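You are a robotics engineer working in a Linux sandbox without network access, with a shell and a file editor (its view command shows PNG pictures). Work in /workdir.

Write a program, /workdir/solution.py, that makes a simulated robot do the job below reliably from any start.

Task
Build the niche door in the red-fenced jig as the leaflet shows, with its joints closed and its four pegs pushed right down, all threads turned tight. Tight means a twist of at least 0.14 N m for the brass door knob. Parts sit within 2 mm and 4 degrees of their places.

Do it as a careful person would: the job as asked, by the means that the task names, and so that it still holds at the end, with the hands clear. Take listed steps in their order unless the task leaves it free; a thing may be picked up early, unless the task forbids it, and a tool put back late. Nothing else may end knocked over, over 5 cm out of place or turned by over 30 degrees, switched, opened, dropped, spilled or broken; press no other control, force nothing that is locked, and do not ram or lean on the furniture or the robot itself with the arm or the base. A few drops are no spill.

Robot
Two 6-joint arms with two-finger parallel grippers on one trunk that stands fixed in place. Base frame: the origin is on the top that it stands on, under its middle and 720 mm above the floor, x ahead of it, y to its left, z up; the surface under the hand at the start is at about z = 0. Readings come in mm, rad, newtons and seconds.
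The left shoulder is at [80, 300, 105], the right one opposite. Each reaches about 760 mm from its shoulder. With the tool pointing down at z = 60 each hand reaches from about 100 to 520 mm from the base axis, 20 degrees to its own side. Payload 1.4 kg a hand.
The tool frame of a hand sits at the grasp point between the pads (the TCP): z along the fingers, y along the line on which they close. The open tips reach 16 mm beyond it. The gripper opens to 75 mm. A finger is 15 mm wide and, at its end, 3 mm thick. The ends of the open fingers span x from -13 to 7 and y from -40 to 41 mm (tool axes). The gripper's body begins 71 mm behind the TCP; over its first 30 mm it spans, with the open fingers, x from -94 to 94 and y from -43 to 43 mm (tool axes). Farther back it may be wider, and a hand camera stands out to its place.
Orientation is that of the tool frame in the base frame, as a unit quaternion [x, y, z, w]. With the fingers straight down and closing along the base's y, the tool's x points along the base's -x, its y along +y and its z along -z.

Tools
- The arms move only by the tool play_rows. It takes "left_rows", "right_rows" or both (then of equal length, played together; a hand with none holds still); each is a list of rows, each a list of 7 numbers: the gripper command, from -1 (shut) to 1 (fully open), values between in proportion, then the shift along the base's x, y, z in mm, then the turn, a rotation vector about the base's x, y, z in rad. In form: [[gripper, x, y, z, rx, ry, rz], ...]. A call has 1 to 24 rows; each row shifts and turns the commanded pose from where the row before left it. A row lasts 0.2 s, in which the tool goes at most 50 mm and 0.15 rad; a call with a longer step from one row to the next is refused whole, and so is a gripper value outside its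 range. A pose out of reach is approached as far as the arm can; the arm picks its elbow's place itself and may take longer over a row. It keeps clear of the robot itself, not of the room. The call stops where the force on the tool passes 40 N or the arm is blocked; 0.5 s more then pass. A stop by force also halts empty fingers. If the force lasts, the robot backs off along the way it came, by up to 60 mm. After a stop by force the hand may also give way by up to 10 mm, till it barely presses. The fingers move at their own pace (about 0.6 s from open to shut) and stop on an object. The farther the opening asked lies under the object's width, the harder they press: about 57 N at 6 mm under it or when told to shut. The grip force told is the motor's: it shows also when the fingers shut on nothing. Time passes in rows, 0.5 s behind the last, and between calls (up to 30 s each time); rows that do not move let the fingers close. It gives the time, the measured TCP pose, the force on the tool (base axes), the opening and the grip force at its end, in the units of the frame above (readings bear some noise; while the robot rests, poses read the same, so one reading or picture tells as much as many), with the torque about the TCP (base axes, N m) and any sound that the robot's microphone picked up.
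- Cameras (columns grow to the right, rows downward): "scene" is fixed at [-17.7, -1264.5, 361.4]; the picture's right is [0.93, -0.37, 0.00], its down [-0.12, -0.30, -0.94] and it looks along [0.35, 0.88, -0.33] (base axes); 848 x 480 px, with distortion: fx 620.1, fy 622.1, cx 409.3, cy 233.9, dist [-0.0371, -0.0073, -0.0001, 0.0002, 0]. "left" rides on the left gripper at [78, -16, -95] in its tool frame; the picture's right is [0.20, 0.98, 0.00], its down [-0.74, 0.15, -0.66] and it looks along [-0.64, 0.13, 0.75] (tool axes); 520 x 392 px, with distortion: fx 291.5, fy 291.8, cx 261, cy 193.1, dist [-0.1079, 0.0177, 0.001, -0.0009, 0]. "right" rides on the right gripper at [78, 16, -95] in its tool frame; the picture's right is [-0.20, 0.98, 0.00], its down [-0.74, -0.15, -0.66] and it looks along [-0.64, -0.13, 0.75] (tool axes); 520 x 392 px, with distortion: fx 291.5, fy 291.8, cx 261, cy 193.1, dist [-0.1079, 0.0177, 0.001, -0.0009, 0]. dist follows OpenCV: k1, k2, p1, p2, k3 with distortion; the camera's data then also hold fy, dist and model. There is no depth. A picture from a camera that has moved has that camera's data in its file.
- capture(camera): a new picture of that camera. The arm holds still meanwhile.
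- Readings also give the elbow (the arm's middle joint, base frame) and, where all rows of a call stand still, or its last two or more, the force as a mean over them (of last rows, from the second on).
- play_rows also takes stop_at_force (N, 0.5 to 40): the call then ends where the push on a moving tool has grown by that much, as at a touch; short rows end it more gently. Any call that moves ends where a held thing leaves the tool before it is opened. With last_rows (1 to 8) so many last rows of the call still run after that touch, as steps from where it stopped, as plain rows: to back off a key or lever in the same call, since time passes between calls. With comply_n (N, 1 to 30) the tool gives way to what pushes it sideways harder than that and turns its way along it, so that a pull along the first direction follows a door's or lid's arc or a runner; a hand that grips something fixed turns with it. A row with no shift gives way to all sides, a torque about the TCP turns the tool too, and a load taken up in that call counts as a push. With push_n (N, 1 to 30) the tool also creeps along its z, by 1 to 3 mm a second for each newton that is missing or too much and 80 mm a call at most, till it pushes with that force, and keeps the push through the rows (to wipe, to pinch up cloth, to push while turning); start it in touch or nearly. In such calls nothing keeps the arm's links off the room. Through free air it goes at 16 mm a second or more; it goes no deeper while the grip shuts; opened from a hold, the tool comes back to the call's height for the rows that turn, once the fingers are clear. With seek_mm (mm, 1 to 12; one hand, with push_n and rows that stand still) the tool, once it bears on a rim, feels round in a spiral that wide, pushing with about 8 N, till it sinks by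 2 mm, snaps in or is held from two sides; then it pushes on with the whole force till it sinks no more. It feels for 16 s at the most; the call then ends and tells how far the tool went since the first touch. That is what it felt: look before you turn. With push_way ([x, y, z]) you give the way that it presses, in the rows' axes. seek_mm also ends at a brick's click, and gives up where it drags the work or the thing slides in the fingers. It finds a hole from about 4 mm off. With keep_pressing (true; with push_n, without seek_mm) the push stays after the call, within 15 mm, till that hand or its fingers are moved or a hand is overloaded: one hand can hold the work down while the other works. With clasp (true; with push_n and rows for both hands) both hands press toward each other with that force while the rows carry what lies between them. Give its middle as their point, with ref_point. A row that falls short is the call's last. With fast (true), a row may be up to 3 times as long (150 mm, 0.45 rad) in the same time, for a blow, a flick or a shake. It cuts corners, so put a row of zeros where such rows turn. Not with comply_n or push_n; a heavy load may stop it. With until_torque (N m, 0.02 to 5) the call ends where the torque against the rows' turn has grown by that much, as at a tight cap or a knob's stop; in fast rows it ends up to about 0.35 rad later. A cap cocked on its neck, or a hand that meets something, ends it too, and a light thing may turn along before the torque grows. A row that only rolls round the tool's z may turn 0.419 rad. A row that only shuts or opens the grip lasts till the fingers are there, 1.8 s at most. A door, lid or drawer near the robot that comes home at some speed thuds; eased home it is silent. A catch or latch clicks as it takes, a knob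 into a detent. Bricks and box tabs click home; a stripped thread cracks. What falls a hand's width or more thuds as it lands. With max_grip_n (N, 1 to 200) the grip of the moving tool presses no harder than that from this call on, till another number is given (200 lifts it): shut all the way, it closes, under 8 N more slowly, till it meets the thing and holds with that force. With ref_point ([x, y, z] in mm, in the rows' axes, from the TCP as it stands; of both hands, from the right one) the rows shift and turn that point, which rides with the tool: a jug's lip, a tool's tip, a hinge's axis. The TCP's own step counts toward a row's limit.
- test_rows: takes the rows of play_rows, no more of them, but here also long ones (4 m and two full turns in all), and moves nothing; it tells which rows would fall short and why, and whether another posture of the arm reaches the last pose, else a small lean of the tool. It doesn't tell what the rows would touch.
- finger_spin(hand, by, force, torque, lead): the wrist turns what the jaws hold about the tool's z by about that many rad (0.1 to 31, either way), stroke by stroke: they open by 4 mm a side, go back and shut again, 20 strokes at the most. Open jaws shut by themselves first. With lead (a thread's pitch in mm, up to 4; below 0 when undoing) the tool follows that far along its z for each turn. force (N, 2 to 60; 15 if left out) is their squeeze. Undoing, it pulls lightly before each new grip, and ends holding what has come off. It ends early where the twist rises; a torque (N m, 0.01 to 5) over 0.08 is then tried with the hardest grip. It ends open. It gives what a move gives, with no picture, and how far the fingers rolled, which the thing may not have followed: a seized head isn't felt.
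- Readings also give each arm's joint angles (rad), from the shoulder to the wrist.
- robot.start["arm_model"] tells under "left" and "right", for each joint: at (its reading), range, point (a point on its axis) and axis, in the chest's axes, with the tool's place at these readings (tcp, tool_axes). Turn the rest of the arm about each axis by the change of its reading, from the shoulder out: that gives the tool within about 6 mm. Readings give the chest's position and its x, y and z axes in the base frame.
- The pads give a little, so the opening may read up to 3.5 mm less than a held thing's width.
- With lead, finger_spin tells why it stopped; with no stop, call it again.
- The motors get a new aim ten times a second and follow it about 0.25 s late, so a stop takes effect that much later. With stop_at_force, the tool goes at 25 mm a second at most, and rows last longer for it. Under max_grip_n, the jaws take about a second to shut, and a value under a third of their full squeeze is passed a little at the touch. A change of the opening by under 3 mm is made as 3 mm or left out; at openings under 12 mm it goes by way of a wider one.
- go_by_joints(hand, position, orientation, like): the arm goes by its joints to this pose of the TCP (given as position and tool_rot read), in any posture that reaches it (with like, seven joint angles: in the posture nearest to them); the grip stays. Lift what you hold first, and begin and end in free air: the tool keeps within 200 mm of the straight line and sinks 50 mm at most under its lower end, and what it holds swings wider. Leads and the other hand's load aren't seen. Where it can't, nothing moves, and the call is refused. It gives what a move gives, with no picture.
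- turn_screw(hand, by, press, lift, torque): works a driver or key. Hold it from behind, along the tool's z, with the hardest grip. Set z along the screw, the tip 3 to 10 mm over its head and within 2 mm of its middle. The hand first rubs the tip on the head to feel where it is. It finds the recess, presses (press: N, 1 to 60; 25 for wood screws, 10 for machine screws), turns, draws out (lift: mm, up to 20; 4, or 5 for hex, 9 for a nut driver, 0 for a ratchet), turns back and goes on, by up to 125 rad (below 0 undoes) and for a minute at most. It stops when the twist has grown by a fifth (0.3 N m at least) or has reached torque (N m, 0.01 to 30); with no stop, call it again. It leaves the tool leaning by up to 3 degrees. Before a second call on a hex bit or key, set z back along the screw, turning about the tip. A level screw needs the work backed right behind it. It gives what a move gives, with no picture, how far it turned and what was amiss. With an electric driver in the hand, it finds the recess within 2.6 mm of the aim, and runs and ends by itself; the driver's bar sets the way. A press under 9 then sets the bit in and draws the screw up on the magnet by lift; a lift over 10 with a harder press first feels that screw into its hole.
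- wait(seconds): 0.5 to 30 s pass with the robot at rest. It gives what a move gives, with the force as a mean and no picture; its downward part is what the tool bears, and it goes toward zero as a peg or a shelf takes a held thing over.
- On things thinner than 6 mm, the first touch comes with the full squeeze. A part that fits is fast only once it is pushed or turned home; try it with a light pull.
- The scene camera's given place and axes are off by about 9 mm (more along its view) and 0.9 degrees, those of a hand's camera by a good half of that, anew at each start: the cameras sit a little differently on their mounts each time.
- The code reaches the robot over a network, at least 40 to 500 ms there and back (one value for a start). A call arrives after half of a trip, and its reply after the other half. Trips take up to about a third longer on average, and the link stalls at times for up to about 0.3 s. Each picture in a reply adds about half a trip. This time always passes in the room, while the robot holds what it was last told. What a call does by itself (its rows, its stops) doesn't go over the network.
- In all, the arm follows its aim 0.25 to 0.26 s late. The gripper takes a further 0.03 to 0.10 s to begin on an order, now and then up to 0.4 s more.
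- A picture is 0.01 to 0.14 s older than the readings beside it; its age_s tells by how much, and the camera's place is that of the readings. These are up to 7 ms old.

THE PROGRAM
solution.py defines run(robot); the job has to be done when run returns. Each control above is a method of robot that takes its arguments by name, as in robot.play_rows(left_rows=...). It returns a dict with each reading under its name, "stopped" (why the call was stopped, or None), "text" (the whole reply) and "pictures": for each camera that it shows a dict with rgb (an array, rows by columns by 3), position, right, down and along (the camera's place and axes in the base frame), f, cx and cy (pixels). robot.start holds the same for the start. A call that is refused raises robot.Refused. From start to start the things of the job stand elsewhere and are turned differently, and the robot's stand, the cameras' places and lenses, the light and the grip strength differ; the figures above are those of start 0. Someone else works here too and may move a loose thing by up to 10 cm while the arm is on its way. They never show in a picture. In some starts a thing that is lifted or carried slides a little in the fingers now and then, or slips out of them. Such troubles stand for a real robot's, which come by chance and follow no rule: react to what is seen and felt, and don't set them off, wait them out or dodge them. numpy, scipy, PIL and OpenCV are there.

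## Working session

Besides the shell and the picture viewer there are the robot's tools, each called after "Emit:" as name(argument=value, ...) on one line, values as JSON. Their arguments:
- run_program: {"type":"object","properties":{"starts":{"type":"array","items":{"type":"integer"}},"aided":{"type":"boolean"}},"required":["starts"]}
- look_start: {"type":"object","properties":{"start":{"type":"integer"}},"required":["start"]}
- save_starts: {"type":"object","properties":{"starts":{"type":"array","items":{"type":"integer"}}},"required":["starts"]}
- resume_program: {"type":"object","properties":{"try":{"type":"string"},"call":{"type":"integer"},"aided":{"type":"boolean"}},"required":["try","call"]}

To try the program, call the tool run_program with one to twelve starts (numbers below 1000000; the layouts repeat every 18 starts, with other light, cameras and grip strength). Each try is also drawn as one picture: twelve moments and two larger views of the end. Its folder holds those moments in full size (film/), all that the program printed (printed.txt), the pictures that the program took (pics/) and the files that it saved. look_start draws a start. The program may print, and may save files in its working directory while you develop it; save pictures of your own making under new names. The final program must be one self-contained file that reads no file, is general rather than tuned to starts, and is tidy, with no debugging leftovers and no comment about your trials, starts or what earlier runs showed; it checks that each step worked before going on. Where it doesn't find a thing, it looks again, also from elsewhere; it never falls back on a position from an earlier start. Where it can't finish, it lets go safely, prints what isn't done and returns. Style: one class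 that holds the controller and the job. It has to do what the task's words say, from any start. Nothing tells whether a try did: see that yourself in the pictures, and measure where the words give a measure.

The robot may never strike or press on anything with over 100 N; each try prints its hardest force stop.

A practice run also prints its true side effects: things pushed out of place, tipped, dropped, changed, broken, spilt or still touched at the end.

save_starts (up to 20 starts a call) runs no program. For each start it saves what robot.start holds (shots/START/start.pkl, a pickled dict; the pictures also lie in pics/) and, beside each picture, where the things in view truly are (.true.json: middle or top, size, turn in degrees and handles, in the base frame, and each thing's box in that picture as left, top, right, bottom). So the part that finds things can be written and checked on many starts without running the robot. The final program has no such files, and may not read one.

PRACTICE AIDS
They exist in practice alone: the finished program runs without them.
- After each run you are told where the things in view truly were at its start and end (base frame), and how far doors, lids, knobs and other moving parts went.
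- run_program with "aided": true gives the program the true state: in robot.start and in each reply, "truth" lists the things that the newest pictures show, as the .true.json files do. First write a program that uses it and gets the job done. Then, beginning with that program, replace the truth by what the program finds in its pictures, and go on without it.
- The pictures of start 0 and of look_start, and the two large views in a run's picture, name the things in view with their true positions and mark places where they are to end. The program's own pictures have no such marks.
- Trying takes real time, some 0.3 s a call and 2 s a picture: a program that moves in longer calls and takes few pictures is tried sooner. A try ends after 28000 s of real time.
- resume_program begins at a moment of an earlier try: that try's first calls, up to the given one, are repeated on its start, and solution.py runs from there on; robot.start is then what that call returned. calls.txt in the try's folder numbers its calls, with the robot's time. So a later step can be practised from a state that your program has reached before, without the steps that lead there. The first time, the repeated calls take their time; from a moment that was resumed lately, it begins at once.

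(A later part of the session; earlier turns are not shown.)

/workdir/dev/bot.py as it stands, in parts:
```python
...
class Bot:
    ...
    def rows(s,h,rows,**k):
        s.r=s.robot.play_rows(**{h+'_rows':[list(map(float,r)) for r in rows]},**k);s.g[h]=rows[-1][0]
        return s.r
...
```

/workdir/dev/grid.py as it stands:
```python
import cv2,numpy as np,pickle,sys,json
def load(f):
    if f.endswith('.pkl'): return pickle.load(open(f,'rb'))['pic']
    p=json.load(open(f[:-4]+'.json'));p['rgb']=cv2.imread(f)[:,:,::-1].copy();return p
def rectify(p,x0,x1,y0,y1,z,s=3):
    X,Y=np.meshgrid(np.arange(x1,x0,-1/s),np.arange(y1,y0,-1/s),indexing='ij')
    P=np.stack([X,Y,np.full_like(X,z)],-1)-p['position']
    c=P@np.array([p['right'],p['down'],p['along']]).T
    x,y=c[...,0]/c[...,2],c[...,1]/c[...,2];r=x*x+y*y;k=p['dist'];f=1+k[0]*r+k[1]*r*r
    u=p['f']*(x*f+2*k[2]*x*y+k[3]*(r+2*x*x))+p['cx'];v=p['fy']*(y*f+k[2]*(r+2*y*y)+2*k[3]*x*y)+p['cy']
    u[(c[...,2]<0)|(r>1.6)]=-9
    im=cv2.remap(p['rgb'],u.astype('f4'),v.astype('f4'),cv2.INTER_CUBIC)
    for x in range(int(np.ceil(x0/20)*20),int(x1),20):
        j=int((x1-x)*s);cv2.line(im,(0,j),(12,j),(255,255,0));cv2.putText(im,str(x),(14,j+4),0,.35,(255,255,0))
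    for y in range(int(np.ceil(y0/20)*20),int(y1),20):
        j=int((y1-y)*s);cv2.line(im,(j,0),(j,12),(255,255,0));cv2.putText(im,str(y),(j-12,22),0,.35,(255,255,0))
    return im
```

View /workdir/out/a.png

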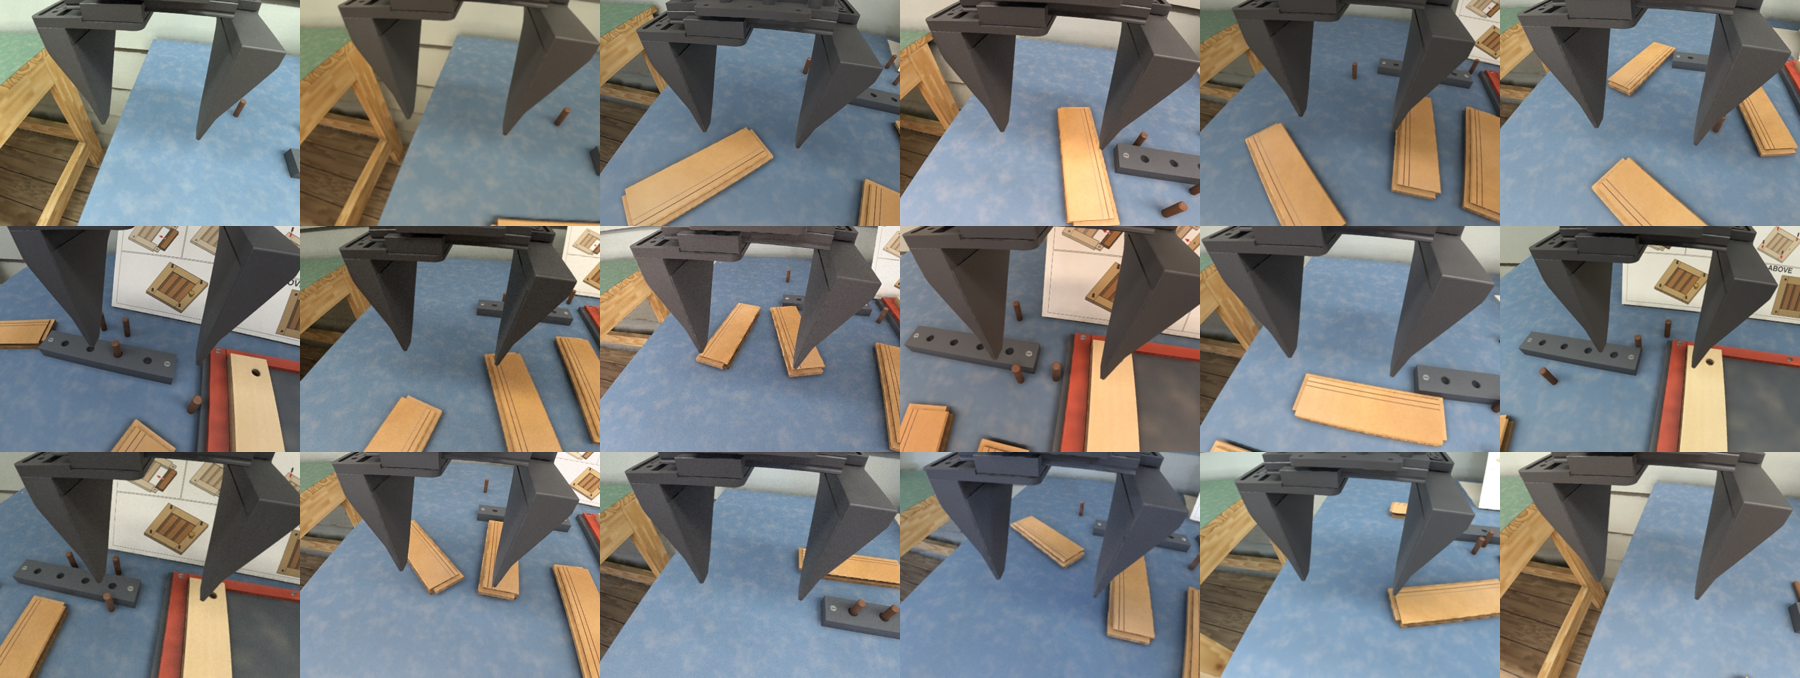

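```bash
cd /workdir/dev; python3 - <<'E'
from grid import *
ims=[]
for f in ('004_start0/c000','004_start0/c002','004_start0/c004','004_start6/c000'):
    p=load(f'/workdir/runs/{f}.pkl');im=(255*(p['rgb']/255.)**.6).astype('u1')[130:]
    im=cv2.resize(im,None,fx=1.8,fy=1.8,interpolation=cv2.INTER_CUBIC)
    for x in range(0,520,40): cv2.putText(im,str(x),(int(x*1.8),10),0,.4,(255,0,0));cv2.line(im,(int(x*1.8),0),(int(x*1.8),20),(255,0,0))
    for y in range(160,392,40): cv2.putText(im,str(y),(0,int((y-130)*1.8)),0,.4,(255,0,0));cv2.line(im,(0,int((y-130)*1.8)),(40,int((y-130)*1.8)),(255,0,0))
    ims.append(im)
cv2.imwrite('/workdir/out/a.png',np.vstack([np.hstack(ims[:2]),np.hstack(ims[2:])])[:,:,::-1])
E
```

```text
(no output)
```

View /workdir/out/a.png

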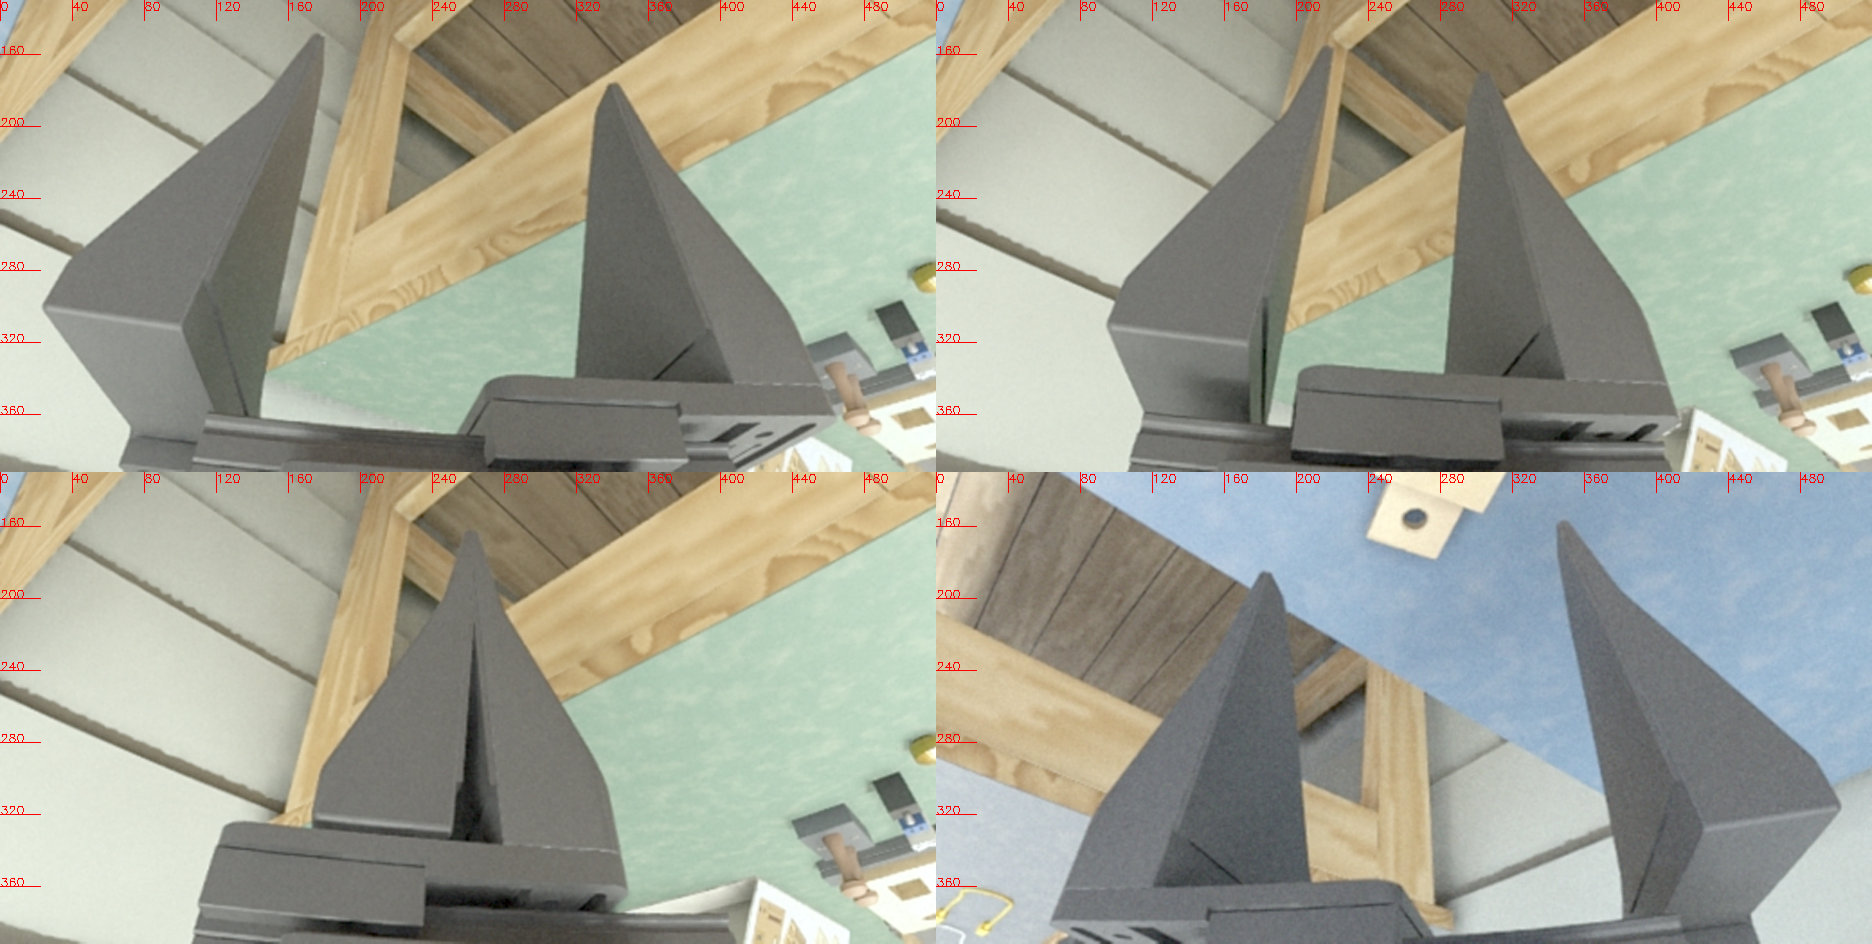

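```bash
cd /workdir/dev; python3 - <<'E'
from grid import *
from scipy.spatial.transform import Rotation as Rot
np.set_printoptions(precision=1,suppress=True)
d=pickle.load(open('/workdir/runs/004_start0/c000.pkl','rb'));p=d['pic']
R=Rot.from_quat(d['r']['left_tool_rot']).as_matrix();Rc=R.T@np.array([p['right'],p['down'],p['along']]).T
print(np.round(Rc,4).tolist())
t=np.array([77.6,-16.3,-94.3])
K=np.array([[p['f'],0,p['cx']],[0,p['fy'],p['cy']],[0,0,1]])
def tri(obs,sg):
    A=np.zeros((3,3));b=np.zeros(3)
    for (u,v),w in zip(obs,(75,38.1,0)):
        xy=cv2.undistortPoints(np.array([[[u,v]]],'f8'),K,p['dist']).ravel();r=Rc@[*xy,1];r/=np.linalg.norm(r)
        M=np.eye(3)-np.outer(r,r);A+=M;b+=M@(t-[0,sg*w/2,0])
    return np.linalg.solve(A,b)
for n,o in dict(tip=[(177,148),(217,155),(259,163)],i1=[(112,286),(179,294),(255,303)],i2=[(101,313),(173,320),(251,330)],o1=[(146,186),(190,195),(242,204)],o2=[(38,276),(105,287),(178,297)],o3=[(24,301),(95,311),(174,322)],back=[(146,345),(193,352)],o4=[(72,368),(116,360)]).items(): print('A',n,tri(o,-1))
for n,o in dict(tip=[(340,176),(304,169),(263,163)],b1=[(331,195),(296,187)],i1=[(394,312),(336,310)],o1=[(369,220),(328,215),(281,208)],o2=[(439,305),(391,299),(337,299)],o3=[(463,360),(411,361),(348,360)],c=[(272,341),(203,335),(125,326)],ln=[(363,340),(316,337)]).items(): print('B',n,tri(o,1))
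E
```

```text
[[0.2057, -0.7375, -0.6435], [0.9785, 0.1545, 0.1357], [-0.0007, -0.6576, 0.7534]]
A tip [ 1.7 -1.3 15.8]
A i1 [  5.9  -3.2 -55.6]
A i2 [  4.3  -3.7 -62.2]
A o1 [ -0.2  -7.8 -10.6]
A o2 [  3.2 -23.5 -54.8]
A o3 [  3.6 -23.2 -62. ]
A back [-45.    1.3 -51.7]
A o4 [-61.  -29.5 -56.1]
B tip [ 2.8  0.6 14.7]
B b1 [-8.2  0.  14. ]
B i1 [  7.2   0.8 -55.8]
B o1 [  2.4   7.6 -12.9]
B o2 [  2.7  23.2 -49.3]
B o3 [  3.3  22.7 -67.9]
B c [  1.8 -34.7 -63.8]
B ln [-20.8   5.4 -52.2]
```

```bash
cd /workdir/dev; cat > vis0.py <<'E'
import numpy as np, cv2, pickle
from scipy.spatial import ConvexHull
from scipy.spatial.transform import Rotation as Rot
from types import SimpleNamespace as NS
np.set_printoptions(precision=2,suppress=True,linewidth=190)
TABLE,PLATE,RED,PINE,OAK,WALNUT,BRASS,HOLE,STEEL,FINGER=range(10)
COL=np.array([(100,130,160),(82,85,88),(175,65,50),(230,200,145),(205,155,92),(105,65,45),(170,135,50),(70,52,30),(170,170,170),(55,55,55)],float)
def rot(w): return Rot.from_rotvec(w).as_matrix()
def box(x0,x1,y0,y1,z0,z1): return np.array([(x,y,z) for x in(x0,x1) for y in(y0,y1) for z in(z0,z1)],float)
def prism(poly,z0,z1): return np.array([(x,y,z) for x,y in poly for z in(z0,z1)],float)
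def lathe(cx,cy,prof,n=16):
    a=np.arange(n)*2*np.pi/n
    return np.array([(cx+r*np.cos(t),cy+r*np.sin(t),z) for r,z in prof for t in a])
def shape(solids,gap=3.):
    S=[];rows=[];off=0
    for V,m in solids:
        h=ConvexHull(V);eq=h.equations
        keep=[i for i in range(len(eq)) if not (eq[:i,:3]@eq[i,:3]>1-1e-7).any()]
        c=(V.min(0)+V.max(0))/2
        S.append((eq[keep],m,c,np.linalg.norm(V-c,axis=1).max()))
        for i,nb in enumerate(h.neighbors):
            for k,j in enumerate(nb):
                if j>i and eq[i,:3]@eq[j,:3]<1-1e-7:
                    a,b=np.delete(h.simplices[i],k);L=np.linalg.norm(V[a]-V[b])
                    if L<.8: continue
                    n=max(1,int(L/gap))
                    for t in (np.arange(n)+.5)/n: rows.append((a+off,b+off,t,*eq[i,:3],*eq[j,:3],m))
        off+=len(V)
    r=np.array(rows);V=np.vstack([v for v,m in solids]);a,b=r[:,0].astype(int),r[:,1].astype(int)
    T=V[b]-V[a]
    return NS(solids=S,V=V,a=a,b=b,t=r[:,2:3],P=V[a]+T*r[:,2:3],T=T/np.linalg.norm(T,axis=1)[:,None],n1=r[:,3:6],n2=r[:,6:9],m=r[:,9].astype(int))
def pixels(pic,xy):
    x,y=xy[...,0],xy[...,1];r=x*x+y*y;k=pic['dist'];f=1+r*(k[0]+r*k[1])
    return np.stack([pic['f']*(x*f+2*k[2]*x*y+k[3]*(r+2*x*x))+pic['cx'],pic['fy']*(y*f+k[2]*(r+2*y*y)+2*k[3]*x*y)+pic['cy']],-1)
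def sample(img,uv):
    sh=uv.shape[:-1];uv=uv.reshape(sh[0],-1,2).astype('f4')
    o=cv2.remap(img,uv[...,0],uv[...,1],cv2.INTER_LINEAR,borderMode=cv2.BORDER_REPLICATE)
    return o.reshape(sh+img.shape[2:])
def cast(o,D,bodies):
    t=np.where(D[:,2]<-1e-3,-o[2]/np.minimum(D[:,2],-1e-3),1e6);mat=np.zeros(len(D),int);N=np.tile([0,0,1.],(len(D),1))
    for sh,R,p in bodies:
        ol=(o-p)@R;Dl=D@R
        for eq,m,c,rad in sh.solids:
            v=c-ol;al=Dl@v
            i=np.flatnonzero((v@v-al*al<rad*rad)&(al-rad<t))
            if not len(i): continue
            den=Dl[i]@eq[:,:3].T;den[np.abs(den)<1e-12]=1e-12
            s=-(eq[:,:3]@ol+eq[:,3])/den
            tin=np.where(den<0,s,-1e9);k=tin.argmax(1);tin=tin.max(1)
            ok=(tin<np.where(den>0,s,1e9).min(1))&(tin>0)&(tin<t[i])
            i=i[ok];t[i]=tin[ok];mat[i]=m;N[i]=eq[k[ok],:3]@R.T
    return t,mat,N
def unit(v): return v/np.linalg.norm(v,axis=-1,keepdims=True)
def image_edges(Rc,o,P,T):
    C=(P-o)@Rc;Tc=T@Rc;z=np.maximum(C[:,2:],1.);xy=C[:,:2]/z
    d=Tc[:,:2]-xy*Tc[:,2:];n=np.stack([-d[:,1],d[:,0]],1)/(np.linalg.norm(d,axis=1)[:,None]+1e-9)
    return C,xy,n
def visible(pic,Rc,o,bodies,k,free):
    sh,R,p=bodies[k];P=sh.P@R.T+p;v=unit((o-P)@R)
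    f1,f2=(sh.n1*v).sum(1),(sh.n2*v).sum(1)
    C,xy,n=image_edges(Rc,o,P,sh.T@R.T);uv=pixels(pic,xy);H,W=free.shape
    ok=((f1*f2<0)|((f1>0)&(f2>0)&((sh.n1*sh.n2).sum(1)<.55)))&(C[:,2]>30)&((xy*xy).sum(1)<1.8)&(uv[:,0]>2)&(uv[:,0]<W-3)&(uv[:,1]>2)&(uv[:,1]<H-3)
    i=np.flatnonzero(ok);i=i[free[uv[i,1].astype(int),uv[i,0].astype(int)]>0]
    if not len(i): return i,np.zeros((0,3))
    offs=np.array([-1.6,-.15,.15,1.6])/pic['f']
    q=(xy[i]+offs[:,None,None]*n[i]).reshape(-1,2)
    t,mat,N=cast(o,unit(np.c_[q,np.ones(len(q))])@Rc.T,bodies)
    t=t.reshape(4,-1);col=(COL[mat]*(.62+.38*np.clip(N[:,2:],0,1))).reshape(4,-1,3)
    dist=np.linalg.norm(C[i],axis=1);d=col[2]-col[1];L=np.linalg.norm(d,axis=1)
    ok=(np.abs(np.minimum(t[1],t[2])-dist)<2)&(L>15)&(unit(col[3]-col[0]+1e-6)*d).sum(1).__gt__(.9*L)
    return i[ok],d[ok]
def match(pic,img,free,xy,n,d,rng):
    m=int(np.ceil(np.max(rng)))+3;s=np.arange(-m,m+.01,.5)
    uv=pixels(pic,xy[:,None]+s[None,:,None]*n[:,None]/pic['f']);H,W=free.shape
    L=np.linalg.norm(d,axis=1)
    pr=np.einsum('nsc,nc->ns',sample(img,uv),d/L[:,None])
    g=pr[:,4:]+pr[:,3:-1]-pr[:,1:-3]-pr[:,:-4];g/=2;s=s[2:-2];uv=uv[:,2:-2]
    ok=(uv[...,0]>1)&(uv[...,0]<W-2)&(uv[...,1]>1)&(uv[...,1]<H-2)&(sample(free,uv)>.99)
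    pk=np.zeros_like(ok);pk[:,1:-1]=(g[:,1:-1]>=g[:,2:])&(g[:,1:-1]>g[:,:-2])
    rel=g/L[:,None]
    sc=np.where(pk&ok&(g>4)&(rel>.12),np.minimum(rel,.7)*np.exp(-.5*(s/np.reshape(rng,(-1,1))*1.5)**2),0)
    j=np.clip(sc.argmax(1),1,len(s)-2);r=np.arange(len(j));a,b,c=g[r,j-1],g[r,j],g[r,j+1]
    off=s[j]+.25*(a-c)/np.minimum(a-2*b+c,-1e-6)
    found=sc[r,j]>0
    return np.where(found,off,0),np.where(found,np.clip(b/40,0,1),0)
def campose(pic): return Rot.from_matrix(np.array([pic['right'],pic['down'],pic['along']]).T).as_matrix(),np.array(pic['position'],float)
def draw(pic,Rc,o,bodies,free,s=2,flip=True):
    im=cv2.resize(pic['rgb'],None,fx=s,fy=s,interpolation=cv2.INTER_CUBIC)
    for k,(sh,R,p) in enumerate(bodies):
        i,d=visible(pic,Rc,o,bodies,k,free)
        if not len(i):continue
        C,xy,n=image_edges(Rc,o,sh.P[i]@R.T+p,sh.T[i]@R.T)
        off,w=match(pic,pic['rgb'].astype('f4'),free,xy,n,d,2.)
        for (u,v),a,b in zip(pixels(pic,xy),off,w):
            cv2.circle(im,(int(((u+.5)*s-.5)*8),int(((v+.5)*s-.5)*8)),8,(0,255,0) if b>0 and abs(a)<.8 else (255,0,255),-1,cv2.LINE_AA,3)
    return im[::-1,::-1] if flip else im
def save(ims,f='/workdir/out/a.png',cols=2):
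    ims=list(ims)
    while len(ims)%cols: ims.append(ims[0]*0)
    cv2.imwrite(f,np.vstack([np.hstack(ims[i:i+cols]) for i in range(0,len(ims),cols)])[:,:,::-1])
E
cat > fing.py <<'E'
# joint refinement of finger polylines and camera mounts (left-hand convention, right mirrored)
from vis0 import *
import glob
from scipy.optimize import least_squares
RC=Rot.from_matrix(np.array([[0.2027,-0.7375,-0.6435],[0.9792,0.1530,0.1330],[0,-0.6576,0.7534]])).as_matrix();T0=np.array([77.6,-16.3,-94.3])
def mount(h):
    if h=='left': return RC,T0
    M=np.diag([1.,-1,1]);return M@RC@np.diag([-1.,1,1]),M@T0
# finger on +y side, y measured from the pad
V0=np.array([[3,2.2,15.5],[3,7.7,-11.5],[3.2,23.3,-52],[3.3,23.1,-62],[-8.2,0,14],[-46,0,-52],[3,0,15.5]])
SEG=[(0,1),(1,2),(2,3),(4,5),(6,4),(0,6)]
def samples(V,h,w):
    P=[];T=[];sg=[]
    near=1 if h=='right' else -1   # side of the finger away from which the camera stands
    for side in(-1,1):
        for a,b,n,s in((0,1,14,1),(1,2,20,1),(2,3,3,1),(4,5,24,-1),(6,4,4,-1),(0,6,1,1)):
            if s<0 and w<50: continue
            if (a,b)==(6,4) and side==near: continue
            t=(np.arange(n)+1)/(n+1)
            p=V[a]+(V[b]-V[a])*t[:,None]+[0,w/2,0];p[:,1]*=side
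            P.append(p);T.append(np.tile(unit((V[b]-V[a])*[1,side,1]),(n,1)));sg+=[side*(1 if (a,b) in((0,1),(1,2),(2,3)) else -1)]*n
    return np.vstack(P),np.vstack(T),np.array(sg)
data=[]
for s in range(18):
    d=pickle.load(open(f'/workdir/shots/{s}/start.pkl','rb'))
    for h in('left','right'): data.append((s,h,d['pictures'][h],75.))
for s in(0,2,3,6):
    for k in range(1,5):
        d=pickle.load(open(f'/workdir/runs/004_start{s}/c{k:03d}.pkl','rb'));data.append((s,d['hand'],d['pic'],d['r'][d['hand']+'_grip_width']))
keys=sorted({(s,h) for s,h,_,_ in data});X={k:np.zeros(6) for k in keys};V=V0.copy()
free=np.ones((392,520),'f4')
def cam(k,x):
    R,t=mount(k[1]);return rot(x[3:]/100)@R,t+x[:3]
def measure(rng):
    M=[]
    for s,h,pic,w in data:
        Rc,o=cam((s,h),X[s,h]);P,T,sg=samples(V,h,w);C,xy,n=image_edges(Rc,o,P,T)
        off,wt=match(pic,pic['rgb'].astype('f4'),free,xy,n,sg[:,None]*np.ones(3)*50,rng)
        M.append((xy+n*off[:,None]/291.5,n,wt))
    return M
def res(k,x,V,M):
    r=[]
    for (s,h,pic,w),(q,n,wt) in zip(data,M):
        if (s,h)!=k: continue
        Rc,o=cam(k,x);P,T,sg=samples(V,h,w);C,xy,nn=image_edges(Rc,o,P,T);r.append(((xy-q)*nn).sum(1)*291.5*wt)
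    return np.concatenate(r)
for it,rng in enumerate((25,20,12,8,5,3,3,2,2,2)):
    M=measure(rng)
    for k in keys:
        X[k]=least_squares(lambda x:np.r_[res(k,x,V,M)/max(.5,rng/6),x[:3]/4,x[3:]/.8],X[k],loss='cauchy' ).x
    if it>=4:
        def f(z):
            Vn=z[:21].reshape(7,3);x=z[21:].reshape(-1,6)
            return np.concatenate([res(k,x[i],Vn,M)/.5 for i,k in enumerate(keys)]+[(x/[3,3,3,.6,.6,.6]).ravel(),((Vn-V0)/[1.5,1.5,1.5]).ravel(),Vn[4:,1]*20])
        z=np.r_[V.ravel(),np.concatenate([X[k] for k in keys])]
        r0=f(z);J=np.array([(f(z+e*1e-3)-r0)/1e-3 for e in np.eye(len(z))]).T
        W=1/(1+r0**2);W[-len(z)-3:]=1
        z-=np.linalg.solve(J.T@(J*W[:,None]),J.T@(r0*W));V=z[:21].reshape(7,3)
        for i,k in enumerate(keys):X[k]=z[21+6*i:27+6*i]
print(V);A=np.array([X[k] for k in keys]);print(A.mean(0),A.std(0),np.abs(A).max(0))
print([round(float(np.median(np.abs(res(k,X[k],V,M)))),2) for k in keys])
pickle.dump((V,X),open('fing.pkl','wb'))
ims=[]
for j in(0,5,13,36,39,46):
    s,h,pic,w=data[j];Rc,o=cam((s,h),X[s,h]);P,T,sg=samples(V,h,w);C,xy,n=image_edges(Rc,o,P,T)
    im=cv2.resize(pic['rgb'],None,fx=1.2,fy=1.2)
    for u,v in pixels(pic,xy): cv2.circle(im,(int(u*1.2*8),int(v*1.2*8)),8,(255,0,0),-1,cv2.LINE_AA,3)
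    ims.append(im[150:])
save(ims,cols=3)
E
time python3 fing.py
```

```text
[[ -2.99   5.06  20.19]
 [ -2.02   9.74 -13.02]
 [ 10.96  17.22 -55.66]
 [  4.32  24.71 -61.06]
 [ -2.23  -0.01  11.13]
 [-45.    -0.02 -52.65]
 [  4.2    0.01  12.21]]
[-0.66  0.09  0.71 -0.5   0.03  0.18] [ 9.33  6.91 12.73  3.99  1.41  1.24] [24.16 20.25 34.89 19.81  6.49  6.55]
[0.0, 0.0, 0.0, 0.0, 0.0, 0.0, 0.0, 0.0, 0.0, 0.0, 0.0, 0.0, 0.0, 0.0, 0.0, 0.0, 0.0, 0.0, 0.0, 0.0, 0.0, 0.0, 0.0, 0.0, 0.0, 0.0, 0.0, 0.0, 0.0, 0.0, 0.0, 0.0, 0.0, 0.0, 0.0, 0.0]
real	0m30.685s
user	0m31.183s
sys	0m0.223s
```

View /workdir/out/a.png

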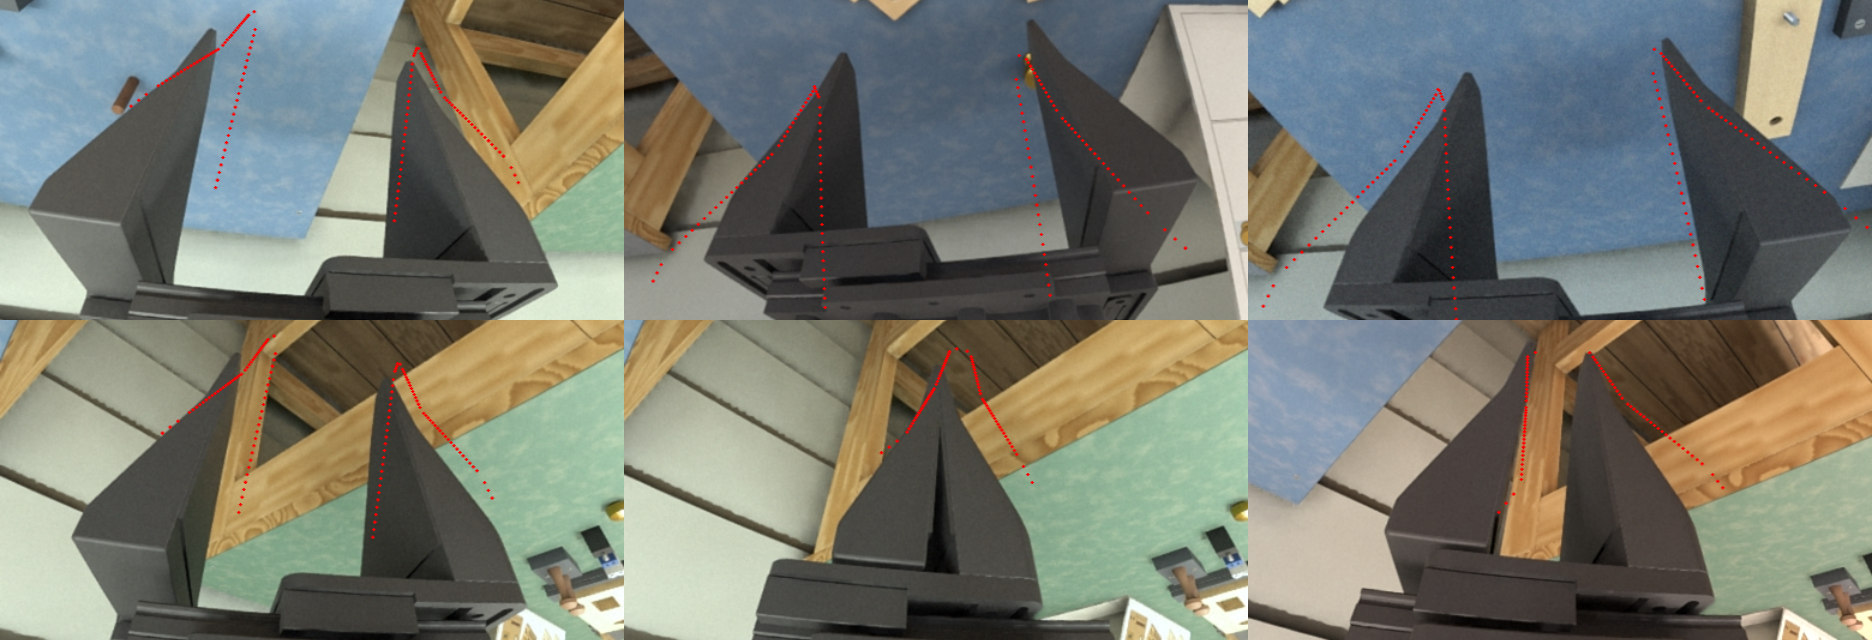

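```bash
cd /workdir/dev; sed -i 's/sg\[:,None\]\*np.ones(3)\*50/-sg[:,None]*np.ones(3)*50/' fing.py
python3 - <<'E'
s=open('fing.py').read()
s=s.replace("X[k]=least_squares(lambda x:np.r_[res(k,x,V,M)/max(.5,rng/6),x[:3]/4,x[3:]/.8],X[k],loss='cauchy' ).x","X[k]=least_squares(lambda x:np.r_[cau(res(k,x,V,M)/max(.5,rng/6)),x[:3]/3,x[3:]/.6],X[k]).x")
s=s.replace("def cam(k,x):","cau=lambda r:np.sign(r)*np.sqrt(np.log1p(r*r))\ndef cam(k,x):")
open('fing.py','w').write(s)
E
python3 fing.py
```

```text
[[  5.24   2.01  14.92]
 [  5.48   7.1  -13.97]
 [  5.8   22.22 -50.73]
 [  2.81  25.23 -61.27]
 [ -8.55  -0.22  12.94]
 [-46.59   0.79 -36.51]
 [  2.5   -0.    14.47]]
[-0.6  -0.83 -1.37 -0.33 -0.09  0.04] [5.59 2.73 4.87 0.62 0.59 0.58] [13.    5.22 11.02  1.74  1.41  1.22]
[0.23, 0.09, 0.11, 0.12, 0.1, 0.33, 0.24, 0.1, 0.12, 0.13, 0.13, 0.08, 0.09, 0.35, 0.12, 0.1, 0.12, 0.12, 0.14, 0.1, 0.14, 0.09, 0.1, 0.11, 0.12, 0.1, 0.1, 0.09, 0.13, 0.11, 0.13, 0.12, 0.11, 0.14, 0.12, 0.12]
```

View /workdir/out/a.png

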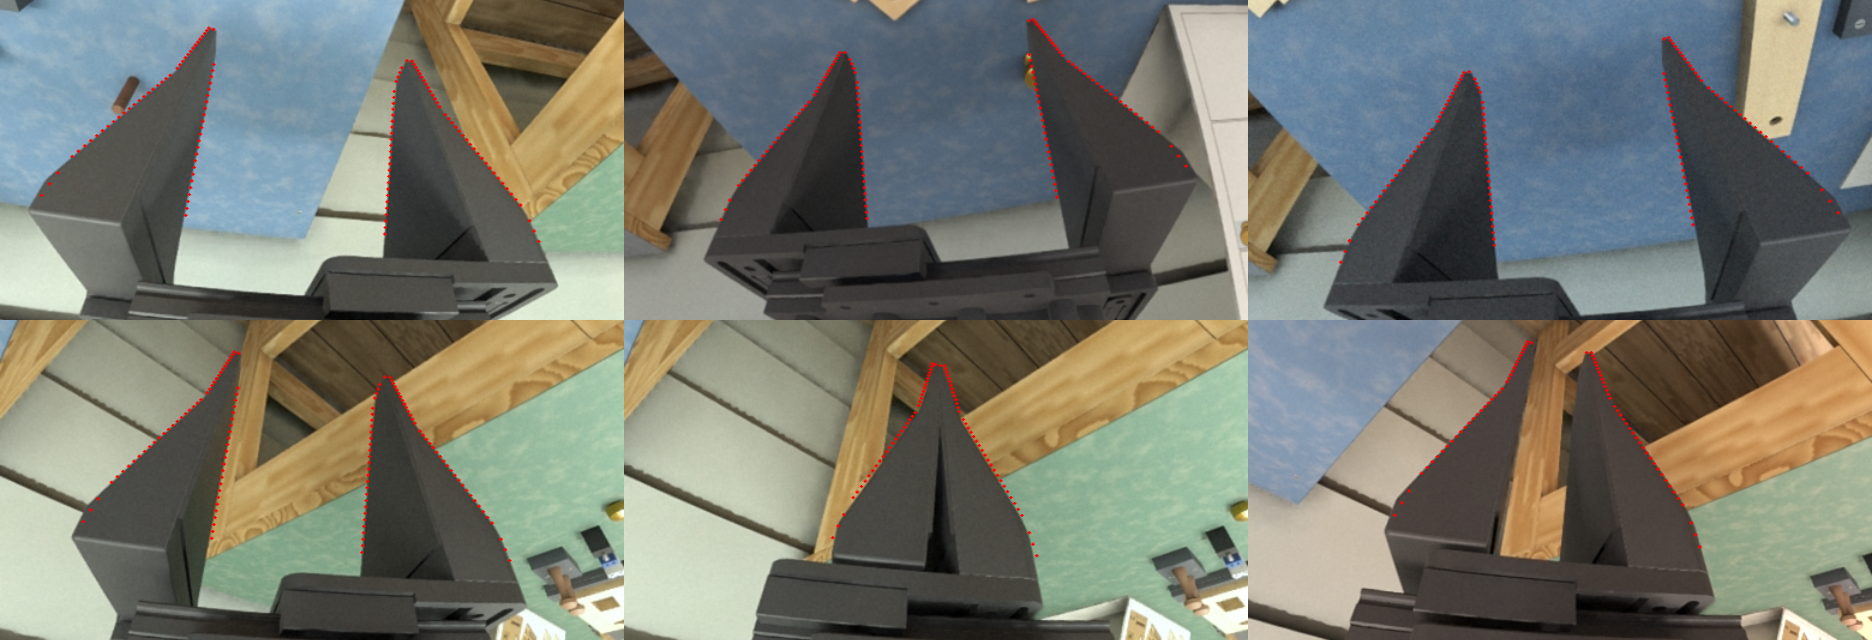

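```bash
cd /workdir/dev; python3 - <<'E'
s=open('fing.py').read()
s=s.replace("enumerate((25,20,12,8,5,3,3,2,2,2))","enumerate((25,20,12,8,8,8,8,6,6,5,5,4,3,3,2,2,2))")
s=s.replace("if it>=4:","if it>=2:").replace("res(k,x[i],Vn,M)/.5 for","res(k,x[i],Vn,M)/max(.4,rng/4) for").replace("x/[3,3,3,.6,.6,.6]","x/[4,4,4,.6,.6,.6]").replace("x[:3]/3,","x[:3]/4,")
s=s.replace("(2,3,3,1)","(2,3,1,1)").replace("[1.5,1.5,1.5]","[2,2,2]")
open('fing.py','w').write(s)
E
python3 fing.py
```

```text
[[  5.28   1.68  15.79]
 [  6.26   6.61 -15.4 ]
 [  7.17  20.15 -49.88]
 [  1.95  27.18 -56.99]
 [ -8.85  -0.31  11.76]
 [-45.2    0.56 -36.32]
 [  1.05   0.01  14.67]]
[-0.71 -0.85 -1.79 -0.33 -0.06  0.01] [5.47 2.64 4.87 0.7  0.6  0.6 ] [12.85  5.49 10.9   2.1   1.52  1.22]
[0.33, 0.11, 0.11, 0.12, 0.1, 0.29, 0.3, 0.11, 0.12, 0.11, 0.13, 0.1, 0.1, 0.38, 0.09, 0.1, 0.12, 0.13, 0.12, 0.08, 0.11, 0.1, 0.1, 0.1, 0.1, 0.09, 0.12, 0.1, 0.12, 0.1, 0.12, 0.12, 0.13, 0.12, 0.11, 0.12]
```

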